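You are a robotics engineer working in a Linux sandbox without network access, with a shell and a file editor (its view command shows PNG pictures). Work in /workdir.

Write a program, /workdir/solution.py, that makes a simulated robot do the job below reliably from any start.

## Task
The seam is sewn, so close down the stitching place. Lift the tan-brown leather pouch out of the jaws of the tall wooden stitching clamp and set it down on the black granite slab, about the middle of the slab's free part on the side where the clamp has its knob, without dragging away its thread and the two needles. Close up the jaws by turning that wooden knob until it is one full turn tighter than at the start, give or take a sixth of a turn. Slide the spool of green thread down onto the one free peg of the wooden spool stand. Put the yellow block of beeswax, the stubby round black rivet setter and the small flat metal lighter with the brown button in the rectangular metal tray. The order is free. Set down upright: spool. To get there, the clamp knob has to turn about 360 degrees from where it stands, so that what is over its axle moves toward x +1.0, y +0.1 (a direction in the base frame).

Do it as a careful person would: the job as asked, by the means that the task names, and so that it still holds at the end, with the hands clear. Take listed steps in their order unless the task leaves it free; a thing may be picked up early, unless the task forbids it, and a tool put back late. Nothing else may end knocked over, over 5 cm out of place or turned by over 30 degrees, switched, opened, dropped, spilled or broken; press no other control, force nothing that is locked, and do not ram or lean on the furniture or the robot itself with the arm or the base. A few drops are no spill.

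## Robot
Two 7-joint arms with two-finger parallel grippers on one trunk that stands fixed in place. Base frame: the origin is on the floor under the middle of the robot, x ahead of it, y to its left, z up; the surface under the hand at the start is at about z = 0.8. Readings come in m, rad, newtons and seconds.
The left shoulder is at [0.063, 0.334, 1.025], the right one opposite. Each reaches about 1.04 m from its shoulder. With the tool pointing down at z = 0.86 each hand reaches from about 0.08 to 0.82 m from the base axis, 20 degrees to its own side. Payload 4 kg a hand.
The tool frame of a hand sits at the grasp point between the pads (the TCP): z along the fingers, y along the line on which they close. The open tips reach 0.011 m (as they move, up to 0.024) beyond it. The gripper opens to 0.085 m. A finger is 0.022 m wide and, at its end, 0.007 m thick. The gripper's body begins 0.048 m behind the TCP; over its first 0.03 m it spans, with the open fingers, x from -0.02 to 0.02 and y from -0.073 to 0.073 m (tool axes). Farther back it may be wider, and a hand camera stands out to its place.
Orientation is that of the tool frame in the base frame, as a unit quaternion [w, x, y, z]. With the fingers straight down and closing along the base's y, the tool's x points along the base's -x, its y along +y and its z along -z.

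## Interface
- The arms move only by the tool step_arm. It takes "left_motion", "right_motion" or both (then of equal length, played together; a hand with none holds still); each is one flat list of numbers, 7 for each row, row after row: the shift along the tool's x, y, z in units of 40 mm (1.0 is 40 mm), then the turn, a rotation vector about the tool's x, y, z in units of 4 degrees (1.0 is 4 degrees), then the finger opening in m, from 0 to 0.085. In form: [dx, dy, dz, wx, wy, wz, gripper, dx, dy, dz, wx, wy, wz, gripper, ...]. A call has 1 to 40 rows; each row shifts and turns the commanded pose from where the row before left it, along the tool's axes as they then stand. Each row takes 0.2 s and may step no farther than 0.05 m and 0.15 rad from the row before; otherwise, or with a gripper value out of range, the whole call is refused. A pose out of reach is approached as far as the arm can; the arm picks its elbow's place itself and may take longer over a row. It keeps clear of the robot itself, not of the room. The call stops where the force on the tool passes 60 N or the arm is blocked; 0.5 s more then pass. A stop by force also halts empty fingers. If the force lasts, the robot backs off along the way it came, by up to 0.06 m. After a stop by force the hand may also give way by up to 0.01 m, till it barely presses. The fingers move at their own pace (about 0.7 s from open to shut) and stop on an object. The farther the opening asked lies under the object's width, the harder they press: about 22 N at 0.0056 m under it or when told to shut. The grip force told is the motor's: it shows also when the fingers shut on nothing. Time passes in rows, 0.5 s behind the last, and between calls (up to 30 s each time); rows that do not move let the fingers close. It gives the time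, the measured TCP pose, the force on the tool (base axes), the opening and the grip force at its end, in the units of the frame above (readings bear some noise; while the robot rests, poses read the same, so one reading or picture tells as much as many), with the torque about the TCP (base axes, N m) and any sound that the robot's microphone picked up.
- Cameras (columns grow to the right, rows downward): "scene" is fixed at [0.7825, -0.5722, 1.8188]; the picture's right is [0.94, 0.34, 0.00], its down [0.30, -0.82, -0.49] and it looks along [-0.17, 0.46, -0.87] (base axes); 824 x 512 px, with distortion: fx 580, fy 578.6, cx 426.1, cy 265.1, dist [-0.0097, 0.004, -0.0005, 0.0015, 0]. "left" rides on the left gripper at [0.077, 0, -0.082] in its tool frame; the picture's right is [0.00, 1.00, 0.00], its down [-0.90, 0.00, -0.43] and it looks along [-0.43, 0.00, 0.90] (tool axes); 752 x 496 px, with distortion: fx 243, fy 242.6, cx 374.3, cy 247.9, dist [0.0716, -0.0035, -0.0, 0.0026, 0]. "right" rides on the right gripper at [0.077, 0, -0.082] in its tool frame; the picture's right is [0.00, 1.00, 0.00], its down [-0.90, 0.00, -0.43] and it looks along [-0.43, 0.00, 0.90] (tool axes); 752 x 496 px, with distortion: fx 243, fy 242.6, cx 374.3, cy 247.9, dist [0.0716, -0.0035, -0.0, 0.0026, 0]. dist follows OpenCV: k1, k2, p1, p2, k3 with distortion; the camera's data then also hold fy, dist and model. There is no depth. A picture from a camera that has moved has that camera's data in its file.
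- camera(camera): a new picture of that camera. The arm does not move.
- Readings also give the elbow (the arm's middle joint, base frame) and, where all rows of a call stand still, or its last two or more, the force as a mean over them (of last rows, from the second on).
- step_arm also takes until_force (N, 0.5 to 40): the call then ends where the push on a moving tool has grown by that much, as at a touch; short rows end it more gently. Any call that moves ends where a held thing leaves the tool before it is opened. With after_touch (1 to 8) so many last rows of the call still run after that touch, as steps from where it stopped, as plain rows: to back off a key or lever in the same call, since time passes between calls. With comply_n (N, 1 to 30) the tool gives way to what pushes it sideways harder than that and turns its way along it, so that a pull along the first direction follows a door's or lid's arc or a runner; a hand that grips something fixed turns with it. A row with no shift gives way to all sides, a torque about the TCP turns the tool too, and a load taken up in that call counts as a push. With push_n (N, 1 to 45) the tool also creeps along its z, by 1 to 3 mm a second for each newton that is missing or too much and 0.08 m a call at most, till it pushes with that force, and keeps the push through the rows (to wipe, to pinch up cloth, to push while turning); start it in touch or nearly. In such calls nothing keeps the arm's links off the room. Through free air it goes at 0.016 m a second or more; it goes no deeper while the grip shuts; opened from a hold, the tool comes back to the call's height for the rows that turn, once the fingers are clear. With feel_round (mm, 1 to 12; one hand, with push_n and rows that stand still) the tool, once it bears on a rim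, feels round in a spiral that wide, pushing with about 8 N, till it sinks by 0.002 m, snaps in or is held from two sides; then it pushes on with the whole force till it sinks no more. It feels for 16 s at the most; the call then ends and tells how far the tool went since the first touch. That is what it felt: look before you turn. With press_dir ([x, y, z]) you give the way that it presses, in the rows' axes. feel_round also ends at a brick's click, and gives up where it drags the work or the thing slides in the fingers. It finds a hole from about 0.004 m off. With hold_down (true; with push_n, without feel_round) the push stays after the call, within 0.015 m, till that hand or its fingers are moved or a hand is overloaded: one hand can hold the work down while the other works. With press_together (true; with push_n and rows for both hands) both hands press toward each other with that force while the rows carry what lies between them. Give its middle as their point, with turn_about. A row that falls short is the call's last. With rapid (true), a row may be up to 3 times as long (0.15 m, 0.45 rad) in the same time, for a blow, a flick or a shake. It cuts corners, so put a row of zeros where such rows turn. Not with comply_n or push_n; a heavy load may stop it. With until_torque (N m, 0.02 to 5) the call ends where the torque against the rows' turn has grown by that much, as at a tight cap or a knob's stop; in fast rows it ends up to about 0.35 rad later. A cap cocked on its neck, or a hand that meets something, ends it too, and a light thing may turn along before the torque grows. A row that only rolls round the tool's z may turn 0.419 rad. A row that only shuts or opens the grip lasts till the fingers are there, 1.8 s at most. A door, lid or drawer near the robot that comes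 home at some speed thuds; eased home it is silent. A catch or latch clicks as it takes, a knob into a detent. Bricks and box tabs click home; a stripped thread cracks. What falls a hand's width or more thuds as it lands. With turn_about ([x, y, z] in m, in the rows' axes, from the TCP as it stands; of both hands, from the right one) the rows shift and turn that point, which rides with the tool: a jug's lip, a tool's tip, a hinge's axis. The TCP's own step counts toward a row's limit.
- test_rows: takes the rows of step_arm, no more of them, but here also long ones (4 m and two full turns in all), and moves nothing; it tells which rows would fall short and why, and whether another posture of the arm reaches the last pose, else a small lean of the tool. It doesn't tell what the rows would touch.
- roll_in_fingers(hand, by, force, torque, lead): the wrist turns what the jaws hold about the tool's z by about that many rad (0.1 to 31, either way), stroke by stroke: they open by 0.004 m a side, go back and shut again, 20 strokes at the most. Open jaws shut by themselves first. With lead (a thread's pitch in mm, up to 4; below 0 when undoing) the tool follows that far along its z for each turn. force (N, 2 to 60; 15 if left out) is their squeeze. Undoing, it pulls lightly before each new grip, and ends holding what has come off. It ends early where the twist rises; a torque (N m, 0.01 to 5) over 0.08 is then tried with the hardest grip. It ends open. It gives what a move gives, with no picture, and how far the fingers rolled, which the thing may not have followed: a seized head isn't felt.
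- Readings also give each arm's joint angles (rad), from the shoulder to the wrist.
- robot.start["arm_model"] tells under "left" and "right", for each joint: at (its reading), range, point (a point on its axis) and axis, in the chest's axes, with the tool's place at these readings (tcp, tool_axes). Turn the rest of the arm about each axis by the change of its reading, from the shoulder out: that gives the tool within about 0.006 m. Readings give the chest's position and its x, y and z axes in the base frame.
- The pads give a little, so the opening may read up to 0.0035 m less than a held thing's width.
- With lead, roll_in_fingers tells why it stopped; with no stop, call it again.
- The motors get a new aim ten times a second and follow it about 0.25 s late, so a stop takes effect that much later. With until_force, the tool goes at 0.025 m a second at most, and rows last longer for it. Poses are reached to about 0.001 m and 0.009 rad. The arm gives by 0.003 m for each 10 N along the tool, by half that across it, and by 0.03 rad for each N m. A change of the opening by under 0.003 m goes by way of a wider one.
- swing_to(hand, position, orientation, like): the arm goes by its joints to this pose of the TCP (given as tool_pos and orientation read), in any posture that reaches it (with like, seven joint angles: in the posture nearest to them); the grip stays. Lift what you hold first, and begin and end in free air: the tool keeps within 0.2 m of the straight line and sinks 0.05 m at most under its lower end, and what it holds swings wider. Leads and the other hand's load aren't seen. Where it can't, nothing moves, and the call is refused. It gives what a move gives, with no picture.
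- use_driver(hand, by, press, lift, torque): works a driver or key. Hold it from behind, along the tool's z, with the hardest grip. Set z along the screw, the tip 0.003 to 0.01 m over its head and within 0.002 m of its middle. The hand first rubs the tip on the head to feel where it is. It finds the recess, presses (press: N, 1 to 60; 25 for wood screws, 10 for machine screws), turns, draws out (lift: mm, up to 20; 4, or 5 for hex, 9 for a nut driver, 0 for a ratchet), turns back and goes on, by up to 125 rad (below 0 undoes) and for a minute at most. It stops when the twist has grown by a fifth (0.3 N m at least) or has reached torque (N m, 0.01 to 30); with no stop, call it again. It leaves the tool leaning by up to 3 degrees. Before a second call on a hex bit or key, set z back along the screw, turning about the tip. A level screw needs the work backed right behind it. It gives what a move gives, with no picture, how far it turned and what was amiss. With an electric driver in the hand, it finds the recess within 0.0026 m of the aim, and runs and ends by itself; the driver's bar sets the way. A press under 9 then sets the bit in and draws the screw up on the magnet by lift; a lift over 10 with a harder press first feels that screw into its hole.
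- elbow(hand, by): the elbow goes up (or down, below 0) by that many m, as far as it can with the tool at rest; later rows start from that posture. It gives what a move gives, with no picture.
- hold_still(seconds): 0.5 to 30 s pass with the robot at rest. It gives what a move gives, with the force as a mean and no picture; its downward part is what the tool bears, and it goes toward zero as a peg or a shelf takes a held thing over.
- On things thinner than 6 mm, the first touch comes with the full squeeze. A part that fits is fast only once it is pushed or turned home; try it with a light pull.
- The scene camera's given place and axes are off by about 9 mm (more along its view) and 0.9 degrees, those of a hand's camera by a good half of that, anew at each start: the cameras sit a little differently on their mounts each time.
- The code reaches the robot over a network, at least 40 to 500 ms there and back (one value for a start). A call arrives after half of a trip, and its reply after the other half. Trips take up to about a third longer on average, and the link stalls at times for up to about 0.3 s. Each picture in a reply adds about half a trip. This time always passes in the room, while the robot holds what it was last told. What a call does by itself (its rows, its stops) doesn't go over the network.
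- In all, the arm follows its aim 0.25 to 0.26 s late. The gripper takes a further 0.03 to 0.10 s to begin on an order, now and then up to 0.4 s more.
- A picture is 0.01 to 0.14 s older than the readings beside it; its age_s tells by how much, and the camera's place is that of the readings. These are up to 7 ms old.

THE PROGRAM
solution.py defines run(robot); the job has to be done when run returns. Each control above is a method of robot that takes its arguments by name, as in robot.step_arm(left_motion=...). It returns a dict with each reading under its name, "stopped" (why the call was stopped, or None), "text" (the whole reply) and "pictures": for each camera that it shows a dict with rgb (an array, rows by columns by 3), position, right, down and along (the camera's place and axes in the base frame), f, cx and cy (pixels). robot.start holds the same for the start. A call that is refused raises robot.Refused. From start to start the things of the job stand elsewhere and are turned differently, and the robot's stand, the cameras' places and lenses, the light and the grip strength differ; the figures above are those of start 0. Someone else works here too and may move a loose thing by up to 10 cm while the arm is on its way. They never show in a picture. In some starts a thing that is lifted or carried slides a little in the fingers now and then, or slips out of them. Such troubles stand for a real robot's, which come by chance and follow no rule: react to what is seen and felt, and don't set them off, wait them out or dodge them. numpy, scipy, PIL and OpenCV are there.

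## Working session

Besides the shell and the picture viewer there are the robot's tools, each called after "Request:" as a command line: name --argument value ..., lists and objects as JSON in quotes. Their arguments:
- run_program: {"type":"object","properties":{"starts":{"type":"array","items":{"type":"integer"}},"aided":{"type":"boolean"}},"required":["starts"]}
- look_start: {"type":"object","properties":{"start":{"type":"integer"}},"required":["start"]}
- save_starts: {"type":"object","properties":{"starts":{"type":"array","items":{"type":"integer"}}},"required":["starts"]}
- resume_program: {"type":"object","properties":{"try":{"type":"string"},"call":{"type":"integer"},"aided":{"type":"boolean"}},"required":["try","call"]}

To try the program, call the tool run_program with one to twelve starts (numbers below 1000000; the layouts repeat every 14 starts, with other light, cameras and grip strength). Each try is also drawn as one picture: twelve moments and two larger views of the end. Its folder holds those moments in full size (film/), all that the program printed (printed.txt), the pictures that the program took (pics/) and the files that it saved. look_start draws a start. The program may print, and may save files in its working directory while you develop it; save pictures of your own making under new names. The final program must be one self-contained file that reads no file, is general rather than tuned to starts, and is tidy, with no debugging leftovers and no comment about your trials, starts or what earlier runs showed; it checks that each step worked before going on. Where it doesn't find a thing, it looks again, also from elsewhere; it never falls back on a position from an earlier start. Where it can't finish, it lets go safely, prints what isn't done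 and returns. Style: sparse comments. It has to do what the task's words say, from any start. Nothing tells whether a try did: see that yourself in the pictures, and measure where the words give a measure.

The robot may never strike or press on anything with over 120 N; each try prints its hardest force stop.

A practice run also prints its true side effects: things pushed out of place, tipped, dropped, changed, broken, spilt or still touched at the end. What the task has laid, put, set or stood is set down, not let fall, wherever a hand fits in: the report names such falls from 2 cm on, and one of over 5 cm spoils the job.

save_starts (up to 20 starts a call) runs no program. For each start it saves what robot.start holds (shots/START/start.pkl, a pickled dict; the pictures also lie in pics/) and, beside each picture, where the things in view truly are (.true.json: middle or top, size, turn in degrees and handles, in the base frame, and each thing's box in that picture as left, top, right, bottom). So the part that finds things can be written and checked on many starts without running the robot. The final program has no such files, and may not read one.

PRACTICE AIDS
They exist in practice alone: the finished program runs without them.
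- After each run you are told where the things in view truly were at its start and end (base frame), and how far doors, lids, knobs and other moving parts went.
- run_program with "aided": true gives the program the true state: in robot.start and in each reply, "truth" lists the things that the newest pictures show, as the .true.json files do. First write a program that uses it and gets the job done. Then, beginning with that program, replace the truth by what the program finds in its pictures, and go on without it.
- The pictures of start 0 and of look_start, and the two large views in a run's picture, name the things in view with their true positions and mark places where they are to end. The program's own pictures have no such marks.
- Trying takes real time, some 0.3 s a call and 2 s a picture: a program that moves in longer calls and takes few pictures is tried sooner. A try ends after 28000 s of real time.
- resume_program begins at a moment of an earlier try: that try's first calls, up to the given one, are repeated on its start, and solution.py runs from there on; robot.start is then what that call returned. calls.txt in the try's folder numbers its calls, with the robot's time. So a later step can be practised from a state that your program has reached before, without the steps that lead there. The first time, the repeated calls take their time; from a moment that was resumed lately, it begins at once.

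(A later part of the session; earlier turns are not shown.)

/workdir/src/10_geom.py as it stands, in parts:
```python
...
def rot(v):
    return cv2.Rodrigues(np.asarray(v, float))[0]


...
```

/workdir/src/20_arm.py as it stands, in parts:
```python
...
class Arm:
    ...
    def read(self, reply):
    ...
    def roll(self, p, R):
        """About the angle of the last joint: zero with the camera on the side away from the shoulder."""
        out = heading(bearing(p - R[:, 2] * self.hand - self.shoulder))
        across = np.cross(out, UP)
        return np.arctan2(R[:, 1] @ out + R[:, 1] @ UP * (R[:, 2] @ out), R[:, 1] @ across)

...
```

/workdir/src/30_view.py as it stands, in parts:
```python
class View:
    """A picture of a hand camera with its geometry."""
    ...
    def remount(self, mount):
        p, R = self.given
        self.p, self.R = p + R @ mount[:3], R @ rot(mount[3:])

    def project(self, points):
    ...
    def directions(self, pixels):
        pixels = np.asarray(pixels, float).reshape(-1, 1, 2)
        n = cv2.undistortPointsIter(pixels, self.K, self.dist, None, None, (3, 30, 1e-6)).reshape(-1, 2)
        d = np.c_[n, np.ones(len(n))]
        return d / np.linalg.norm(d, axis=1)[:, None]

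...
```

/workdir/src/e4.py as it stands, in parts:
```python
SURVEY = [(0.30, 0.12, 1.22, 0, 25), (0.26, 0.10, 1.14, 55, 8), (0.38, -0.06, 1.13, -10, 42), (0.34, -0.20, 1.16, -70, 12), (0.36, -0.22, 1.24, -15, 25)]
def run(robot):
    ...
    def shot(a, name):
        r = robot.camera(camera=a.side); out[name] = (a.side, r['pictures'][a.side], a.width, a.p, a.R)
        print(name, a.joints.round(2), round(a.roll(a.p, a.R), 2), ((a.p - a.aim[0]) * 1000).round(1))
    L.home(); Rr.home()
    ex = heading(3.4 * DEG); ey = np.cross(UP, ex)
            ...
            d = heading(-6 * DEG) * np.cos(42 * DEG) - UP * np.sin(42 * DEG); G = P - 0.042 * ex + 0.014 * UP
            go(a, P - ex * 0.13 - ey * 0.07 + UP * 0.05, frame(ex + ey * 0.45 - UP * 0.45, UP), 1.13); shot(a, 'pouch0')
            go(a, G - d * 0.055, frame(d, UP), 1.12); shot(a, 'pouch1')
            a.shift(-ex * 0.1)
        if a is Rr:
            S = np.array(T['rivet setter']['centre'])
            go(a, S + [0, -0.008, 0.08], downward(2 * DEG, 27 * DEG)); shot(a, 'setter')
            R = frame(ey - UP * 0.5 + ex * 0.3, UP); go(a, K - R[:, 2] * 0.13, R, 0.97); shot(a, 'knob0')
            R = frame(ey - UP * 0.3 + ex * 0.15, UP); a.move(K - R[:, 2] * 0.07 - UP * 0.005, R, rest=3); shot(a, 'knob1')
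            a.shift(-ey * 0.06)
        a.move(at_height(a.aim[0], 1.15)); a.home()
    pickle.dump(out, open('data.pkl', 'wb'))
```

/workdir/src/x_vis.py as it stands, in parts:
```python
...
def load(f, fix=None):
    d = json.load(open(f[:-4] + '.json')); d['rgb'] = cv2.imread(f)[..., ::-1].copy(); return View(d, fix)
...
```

```bash
cd /workdir; cat > src/35_calib.py <<'E'
def calibrate(views):
    """Find how the camera really sits on its mount, and the bench's height, from points seen in several views."""
    sift = cv2.SIFT_create(2000, contrastThreshold=0.012, enable_precise_upscale=True)
    features = []
    for view in views:
        points, codes = sift.detectAndCompute(cv2.cvtColor(view.rgb, cv2.COLOR_RGB2GRAY), view.clear)
        features.append((view.directions([k.pt for k in points]), codes))
    pairs = [(i, j, features[i][0][m.queryIdx], features[j][0][m.trainIdx])
             for i in range(len(views)) for j in range(i)
             for m, second in cv2.BFMatcher().knnMatch(features[i][1], features[j][1], k=2)
             if m.distance < 0.75 * second.distance]
    first, second, ray1, ray2 = map(np.array, zip(*pairs))

    def meet(mount):
        for view in views:
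            view.remount(mount)
        P, R = np.array([v.p for v in views]), np.array([v.R for v in views])
        a, b = np.einsum("nij,nj->ni", R[first], ray1), np.einsum("nij,nj->ni", R[second], ray2)
        base, n = P[second] - P[first], np.cross(a, b)
        nn = (n * n).sum(1) + 1e-9
        s, t = (np.cross(base, b) * n).sum(1) / nn, (np.cross(base, a) * n).sum(1) / nn
        pixels = (base * n).sum(1) / np.sqrt(nn) / np.hypot(s, t) * views[0].K[0, 0]
        height = P[first, 2] + a[:, 2] * s
        return pixels, height, (np.minimum(s, t) > 0.08) & (nn > 0.01) & (height > 0.7)

    mount = np.zeros(6)
    for gate in (15, 4, 1.5):
        pixels, height, sound = meet(mount)
        good = sound & (abs(pixels) < gate)
        mount = least_squares(lambda m: np.r_[meet(m)[0][good], m / 0.03], mount,
                              loss="cauchy", f_scale=gate / 6, x_scale=0.01).x
    pixels, height, _ = meet(mount)
    print('CAL', good.sum(), np.median(abs(pixels[good])).round(3), mount.round(4))
    counts, edges = np.histogram(height[good], np.arange(0.7, 0.9, 0.004))
    level = edges[counts.argmax()] + 0.002
    for _ in range(3):
        level = np.median(height[good & (abs(height - level) < 0.004)])
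    return mount, level


E
cat > tmp/lib.py <<'E'
import glob,pickle,json,os,sys,time
for f in sorted(glob.glob('/workdir/src/[1-9]*.py')): exec(compile(open(f).read(),f,'exec'))
np.set_printoptions(precision=4, suppress=True, linewidth=170)
def gripmask():
    m = np.full((496, 752), 255, np.uint8)
    cv2.fillPoly(m, [np.array([(0,440),(100,345),(190,330),(255,262),(310,262),(310,385),(440,385),(440,262),(495,262),(565,330),(650,345),(752,440),(752,496),(0,496)])], 0); return m
def data(run):
    d=pickle.load(open(f'/workdir/runs/{run}/data.pkl','rb')); V={}
    for k,v in d.items():
        if k in('truth','peg'): continue
        V[k]=View(v[1],np.zeros(6),v[2]); V[k].side=v[0]
        if not hasattr(V[k],'clear'): V[k].clear=gripmask()
    return d,V
def save(f,rgb): cv2.imwrite(f,np.ascontiguousarray(rgb[...,::-1]))
def grid(ims,cols,sc=1):
    ims=[cv2.resize(i if i.ndim==3 else np.dstack([i]*3),None,fx=sc,fy=sc,interpolation=cv2.INTER_AREA if sc<1 else cv2.INTER_CUBIC) for i in ims]
    h=max(i.shape[0] for i in ims); w=max(i.shape[1] for i in ims)
    ims=[cv2.copyMakeBorder(i,0,h-i.shape[0]+2,0,w-i.shape[1]+2,0) for i in ims]
    while len(ims)%cols: ims.append(ims[0]*0)
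    return np.vstack([np.hstack(ims[i:i+cols]) for i in range(0,len(ims),cols)])
E
cat > tmp/t.py <<'E'
exec(open('tmp/lib.py').read())
for run in ('006_start0','006_start4'):
    d,V=data(run)
    for s in('left','right'):
        t=time.time(); print(run,s,calibrate([V[s+str(i)] for i in range(5)])[1],time.time()-t)
        print(calibrate([v for v in V.values() if v.side==s])[1])
save('tmp/a.png',grid([v.rgb for v in V.values()],5,0.5))
E
python3 tmp/t.py
```

```text
CAL 370 0.177 [0.0002 0.005  0.0044 0.0017 0.0073 0.0015]
006_start0 left 0.8016689021372009 1.3857290744781494
CAL 478 0.184 [-0.0002  0.0053  0.0043  0.0018  0.008   0.0019]
0.8019696483489687
CAL 417 0.16 [ 0.0001  0.0043  0.0002 -0.0067  0.0071 -0.0011]
006_start0 right 0.8009042849654602 1.2730283737182617
CAL 744 0.142 [ 0.0002  0.004  -0.0006 -0.007   0.0067 -0.0018]
0.8009747605372889
CAL 484 0.155 [-0.0008  0.0036  0.0082  0.0001  0.0019 -0.0038]
006_start4 left 0.802373489974622 1.287205457687378
CAL 724 0.18 [-0.0016  0.0031  0.0081 -0.0006  0.0031 -0.004 ]
0.8027251685601061
CAL 910 0.127 [-0.0008 -0.0004  0.001   0.0035 -0.0075  0.0105]
006_start4 right 0.7996558601416754 1.2773137092590332
CAL 1007 0.137 [-0.001  -0.0004  0.0009  0.0035 -0.0073  0.0104]
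0.7998745252347559
```

View /workdir/tmp/a.png

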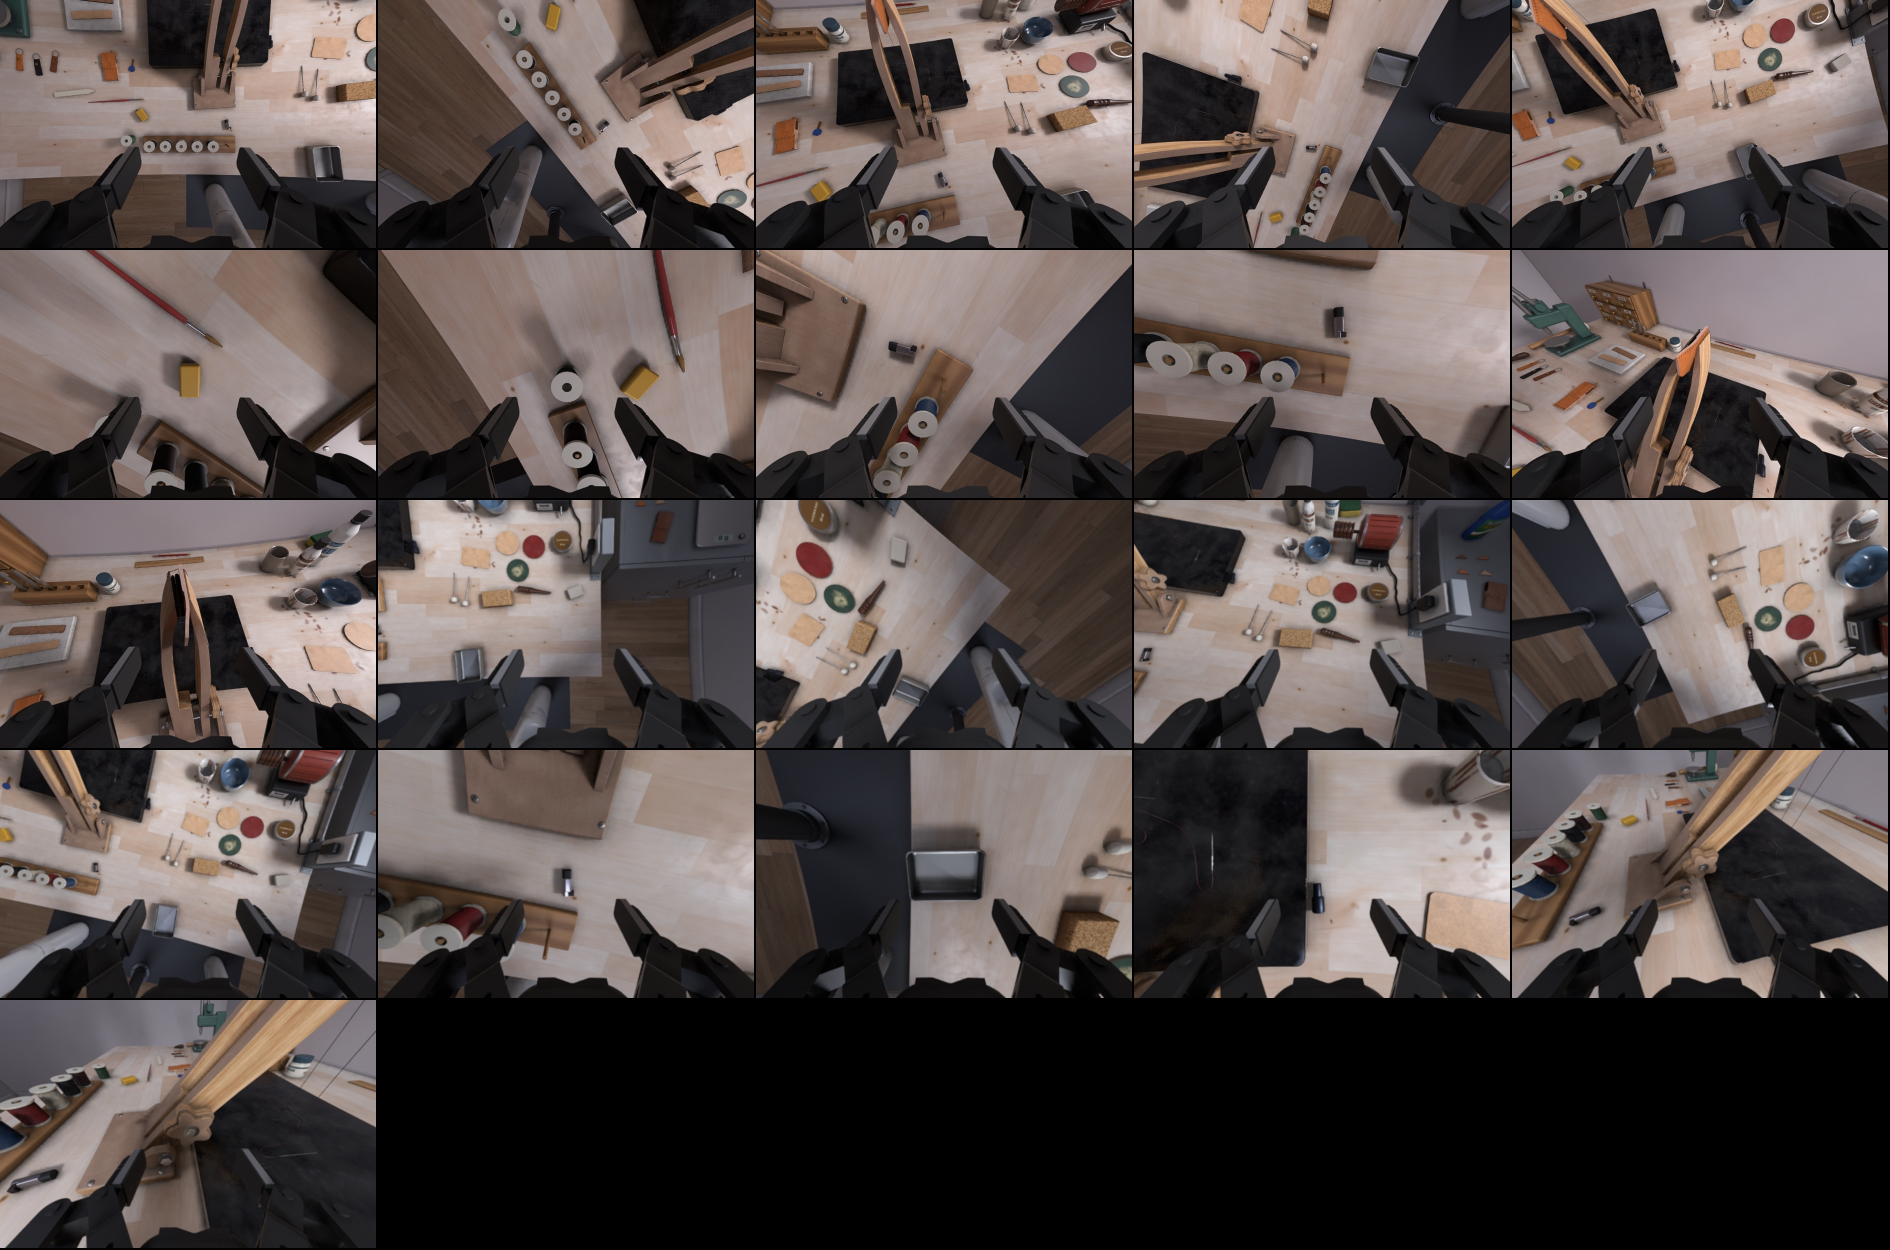

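```bash
cd /workdir; cat > tmp/t.py <<'E'
exec(open('tmp/lib.py').read())
def matches(views):
    sift = cv2.SIFT_create(3000, contrastThreshold=0.012, enable_precise_upscale=True); F=[]
    for v in views:
        k,c=sift.detectAndCompute(cv2.cvtColor(v.rgb, cv2.COLOR_RGB2GRAY), v.clear); F.append((np.array([a.pt for a in k]),c,np.array([a.size for a in k])))
    pr=[(i,j,F[i][0][m.queryIdx],F[j][0][m.trainIdx]) for i in range(len(views)) for j in range(i) for m,s in cv2.BFMatcher().knnMatch(F[i][1],F[j][1],k=2) if m.distance<0.78*s.distance]
    return [np.array(a) for a in zip(*pr)]
def ba(views,M,mode):
    I,J,A,B=M; K0=views[0].K.copy(); d0=views[0].dist.copy(); n=len(views)
    def geo(x):
        v0=views[0]; v0.K=K0.copy(); v0.dist=d0.copy()
        v0.K[0,0]*=1+x[6]; v0.K[1,1]*=1+x[6]; v0.K[0,2]+=x[7]*243; v0.K[1,2]+=x[8]*243; v0.dist[0]+=x[9]
        for v in views: v.remount(x[:6])
        P,R=np.array([v.p for v in views]),np.array([v.R for v in views])
        if len(x)>10:
            y=x[10:].reshape(n,6); P=P+y[:,:3]; R=np.array([rot(y[i,3:])@R[i] for i in range(n)])
        a=np.einsum("nij,nj->ni",R[I],v0.directions(A)); b=np.einsum("nij,nj->ni",R[J],v0.directions(B))
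        v0.K=K0; v0.dist=d0
        base,nr=P[J]-P[I],np.cross(a,b); nn=(nr*nr).sum(1)+1e-9
        s,t=(np.cross(base,b)*nr).sum(1)/nn,(np.cross(base,a)*nr).sum(1)/nn
        return (base*nr).sum(1)/np.sqrt(nn)/np.hypot(s,t)*243,P[I]+a*s[:,None],(np.minimum(s,t)>0.08)&(nn>0.01)
    pri=np.r_[[0.03]*6,[0.05 if 'k' in mode else 1e-6]*4,[0.005]*(6*n if 'p' in mode else 0)]
    x=pri*0
    for gate in(15,4,1.5):
        e,X,ok=geo(x); ok&=(abs(e)<gate)&(X[:,2]>0.7)
        x=least_squares(lambda x:np.r_[geo(x)[0][ok],x/pri],x,loss='cauchy',f_scale=gate/6,x_scale=pri).x
    e,X,_=geo(x); X=X[ok]; 
    t=X[abs(X[:,2]-0.8015)<0.005]; c=least_squares(lambda c:c[0]+c[1]*(t[:,0]-.5)+c[2]*(t[:,1]-t[:,1].mean())-t[:,2],[.8,0,0],loss='cauchy',f_scale=0.0007).x
    print(mode,ok.sum(),np.median(abs(e[ok])).round(3),(x[:10]*1000).round(1),'plane',c)
    if 'p' in mode: print((x[10:].reshape(n,6)*1000).round(1)[:5])
for run in ('006_start0','006_start4'):
    d,V=data(run)
    for s in('left','right'):
        vs=[v for v in V.values() if v.side==s]; M=matches(vs)
        for mode in('-','k')+(('kp',) if s=='left' else ()): ba(vs,M,mode)
E
python3 tmp/t.py
```

```text
- 557 0.196 [-0.1  5.4  4.3  2.1  7.8  1.8  0.  -0.  -0.   0. ] plane [0.8019 0.0006 0.0005]
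k 558 0.2 [-0.2  5.3  4.1  2.9  7.3  1.8  0.8 -0.8 -1.1 -0.1] plane [0.8018 0.0008 0.0007]
kp 562 0.185 [ 1.6  5.4  3.3  0.8  7.   0.6  3.7  2.8 -0.5  1.1] plane [0.8026 0.0013 0.002 ]
[[ 0.2 -0.8  0.4 -0.2  0.1 -0.2]
 [-0.1 -0.4  0.   0.2 -0.1 -0.2]
 [-0.1  0.9  0.  -0.2  0.2 -0.5]
 [-0.4 -0.8  0.1 -0.3 -0.5  1.4]
 [ 0.3  0.2  0.3 -0.3  0.3 -0.2]]
- 839 0.141 [ 0.2  4.  -0.7 -7.   6.7 -1.7  0.   0.  -0.  -0. ] plane [ 0.8009  0.0003 -0.0012]
k 840 0.138 [ 0.3  4.  -0.6 -6.6  6.9 -1.6  1.   0.6 -0.1 -0.6] plane [ 0.8007  0.0008 -0.0012]
- 823 0.191 [-1.7  3.2  8.1 -0.5  3.1 -4.   0.  -0.  -0.   0. ] plane [ 0.8025 -0.0001  0.0004]
k 824 0.179 [-2.   3.3  7.   0.1  2.4 -4.   2.2 -1.9 -0.4  1.3] plane [ 0.8022 -0.0001  0.0012]
kp 839 0.164 [-1.4  4.2  3.5 -2.2  2.5 -3.5  7.3 -0.1  2.1  3.7] plane [ 0.8048 -0.0034 -0.0005]
[[ 0.7 -0.5  0.5 -1.2 -0.1 -0.3]
 [ 0.2  0.2  0.1 -0.2  0.6 -0. ]
 [-0.3 -0.6 -0.9  0.1 -2.4 -0.2]
 [-0.4  0.3  0.8  0.5  0.  -0.1]
 [ 0.1  0.4 -0.2  0.  -0.3 -0.2]]
- 1085 0.143 [-1.  -0.4  0.9  3.5 -7.3 10.4  0.  -0.  -0.  -0. ] plane [ 0.8008 -0.0036 -0.0013]
k 1084 0.141 [-1.7 -0.4  0.3  4.2 -7.2 10.5  2.1 -1.5 -1.2  0.3] plane [ 0.8002 -0.0019 -0.0005]
```

```bash
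cd /workdir; cat > tmp/t.py <<'E'
exec(open('tmp/lib.py').read())
ims=[]
for run in ('006_start0','006_start4'):
    d,V=data(run)
    for s,k in(('left','spool'),('right','lighter')):
        m,z=calibrate([V[s+str(i)] for i in range(5)]); v=V[k]; v.remount(m)
        _,_,w,p,R=d[k]; print(w,(v.given[0]-p)@R, (v.given[1].T@R).round(3).tolist())
        for sg in(-1,1):
            X=np.array([[x,sg*(w/2+y),zz] for x in(-.011,.011) for y in(0,.007) for zz in(.011,-.0265)])
            uv=v.project(p+X@R.T); c=uv.mean(0).astype(int); S=4
            im=cv2.resize(v.rgb[c[1]-60:c[1]+60,c[0]-55:c[0]+55],None,fx=S,fy=S,interpolation=cv2.INTER_CUBIC); im=(255*(im/255)**.55).astype(np.uint8)
            for q in (uv-c+[55,60]+.5)*S-.5: cv2.circle(im,tuple(int(round(a)) for a in q),2,(255,0,0),-1)
            ims.append(im)
save('tmp/a.png',grid(ims,4))
E
python3 tmp/t.py
```

```text
CAL 370 0.177 [0.0002 0.005  0.0044 0.0017 0.0073 0.0015]
0.0851 [ 0.0772  0.0003 -0.0832] [[-0.002, 1.0, -0.0], [-0.902, -0.002, -0.432], [-0.432, -0.0, 0.902]]
CAL 417 0.16 [ 0.0001  0.0043  0.0002 -0.0067  0.0071 -0.0011]
0.0851 [ 0.0785  0.0001 -0.0824] [[-0.002, 1.0, -0.002], [-0.903, -0.002, -0.429], [-0.429, 0.001, 0.903]]
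CAL 484 0.155 [-0.0008  0.0036  0.0082  0.0001  0.0019 -0.0038]
0.0851 [ 0.0773 -0.0005 -0.0833] [[0.001, 1.0, 0.002], [-0.903, 0.001, -0.43], [-0.43, -0.001, 0.903]]
CAL 910 0.127 [-0.0008 -0.0004  0.001   0.0035 -0.0075  0.0105]
0.0852 [ 0.0762  0.0015 -0.0826] [[0.0, 1.0, 0.002], [-0.903, 0.001, -0.431], [-0.431, -0.001, 0.903]]
```

View /workdir/tmp/a.png

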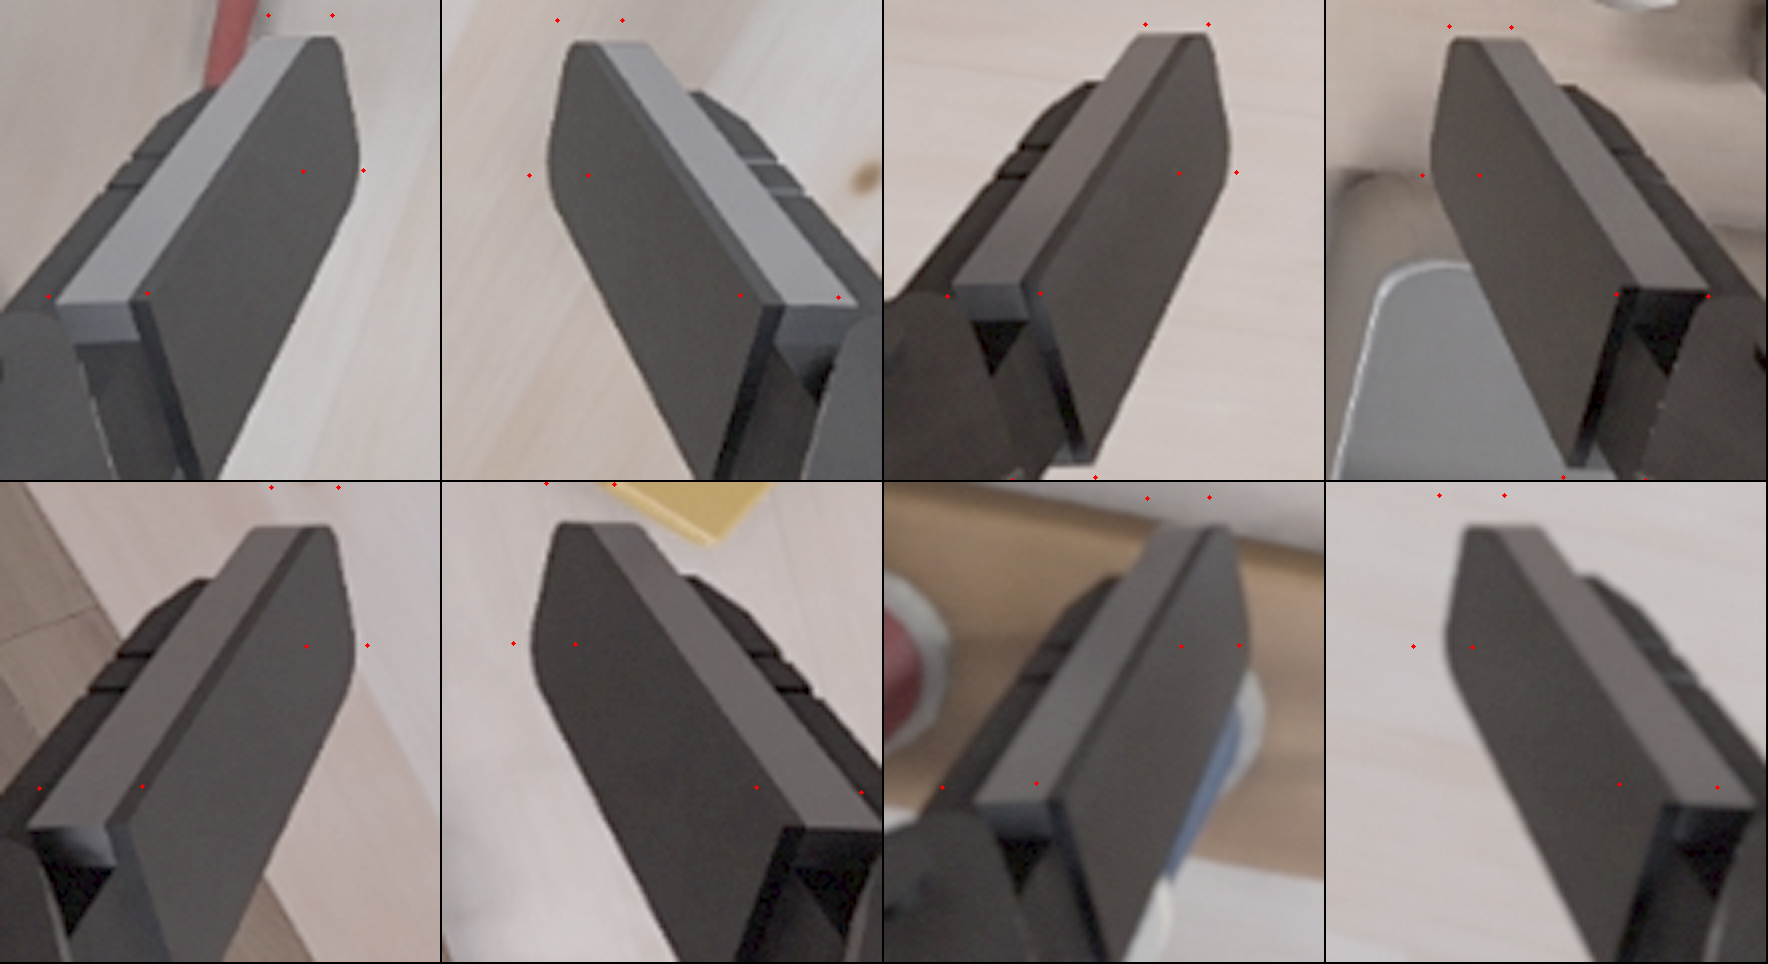

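```bash
cd /workdir; cat > tmp/t.py <<'E'
exec(open('tmp/lib.py').read())
for run in ('006_start0','006_start4'):
    d,V=data(run)
    for s in('left','right'):
        print(run,s,' '.join(str((((v.given[0]-d[k][3])@d[k][4]-[.077,0,-.082])*1000).round(1)) for k,v in V.items() if v.side==s))
for i in range(14):
    d=pickle.load(open(f'shots/{i}/start.pkl','rb')); o=[]
    for s in('left','right'):
        w,x,y,z=d[s+'_orientation']; R=Rotation.from_quat([x,y,z,w]).as_matrix()
        o+=[(((d[s]['position']-d[s+'_tool_pos'])@R-[.077,0,-.082])*1000).round(1), d[s]['f'],d[s]['rgb'].shape[:2]]
    print(i,*o)
E
python3 tmp/t.py
```

```text
006_start0 left [ 0.4  0.2 -0.7] [-0.  -0.  -1.2] [ 0.7  0.1 -1.1] [ 0.5  0.  -1.3] [ 0.2  0.4 -1.3] [ 0.4  0.1 -1.5] [ 0.2  0.3 -1.2] [-0.2  0.1 -0.9] [ 0.   0.5 -1.3]
006_start0 right [ 1.6 -0.1  0.8] [ 0.8 -1.5 -0.2] [1.4 0.  0.9] [ 0.4  1.2 -0.5] [1.2 0.5 0. ] [ 1.5  0.1 -0.4] [ 1.6  0.3 -0.2] [1.1 0.7 1.7] [ 1.6 -0.4  1.1] [ 1.7 -0.1  0.5] [1.  1.4 0.7] [0.9 1.3 0.4]
006_start4 left [ 0.4 -0.6 -0.6] [ 0.2 -0.5 -1.2] [ 0.9 -0.2 -0.8] [-0.  -0.1 -1.1] [ 0.7 -0.2 -1.2] [ 0.1 -0.1 -1.1] [ 0.3 -0.5 -1.3] [-0.3 -0.2 -1.2] [ 0.2 -0.2 -1.7] [ 0.9 -0.   0.1] [ 1.  -0.3 -1. ]
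006_start4 right [-0.   1.7 -0.2] [ 1.3  0.7 -0.2] [ 0.2  1.3 -0.4] [-1.3  0.3 -0.4] [-0.1  1.3 -0.4] [-0.8  1.5 -0.6] [-1.4 -0.4 -0.3] [ 0.4  1.4 -0.1] [ 0.2  0.1 -1. ] [ 0.2 -0.1 -1. ]Traceback (most recent call last):
  File "/workdir/tmp/t.py", line 10, in <module>
    o+=[(((d[s]['position']-d[s+'_tool_pos'])@R-[.077,0,-.082])*1000).round(1), d[s]['f'],d[s]['rgb'].shape[:2]]
           ~^^^
KeyError: 'left'
```

```bash
cd /workdir; python3 - <<'E'
s=open('src/e4.py').read()
s=s.replace("SURVEY = [(0.30, 0.12, 1.22, 0, 25), (0.26, 0.10, 1.14, 55, 8), (0.38, -0.06, 1.13, -10, 42), (0.34, -0.20, 1.16, -70, 12), (0.36, -0.22, 1.24, -15, 25)]",
"SURVEY = [(0.32, 0.10, 1.22, 0, 28), (0.28, 0.02, 1.14, 50, 3), (0.42, -0.08, 1.13, -10, 52), (0.32, -0.22, 1.15, -75, 10), (0.38, -0.26, 1.24, -10, 30)]")
s=s.replace("        print(name, a.joints.round(2), round(a.roll(a.p, a.R), 2), ((a.p - a.aim[0]) * 1000).round(1))\n","")
s=s.replace("shot(a, 'knob1')","shot(a, 'knob1'); e = a.elbow; a.read(robot.elbow(hand='right', by=0.3)); print(e, a.elbow, a.joints)")
open('src/e4.py','w').write(s)
E
cat src/10_geom.py src/20_arm.py src/30_view.py src/e4.py > solution.py
```

```text
(no output)
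```

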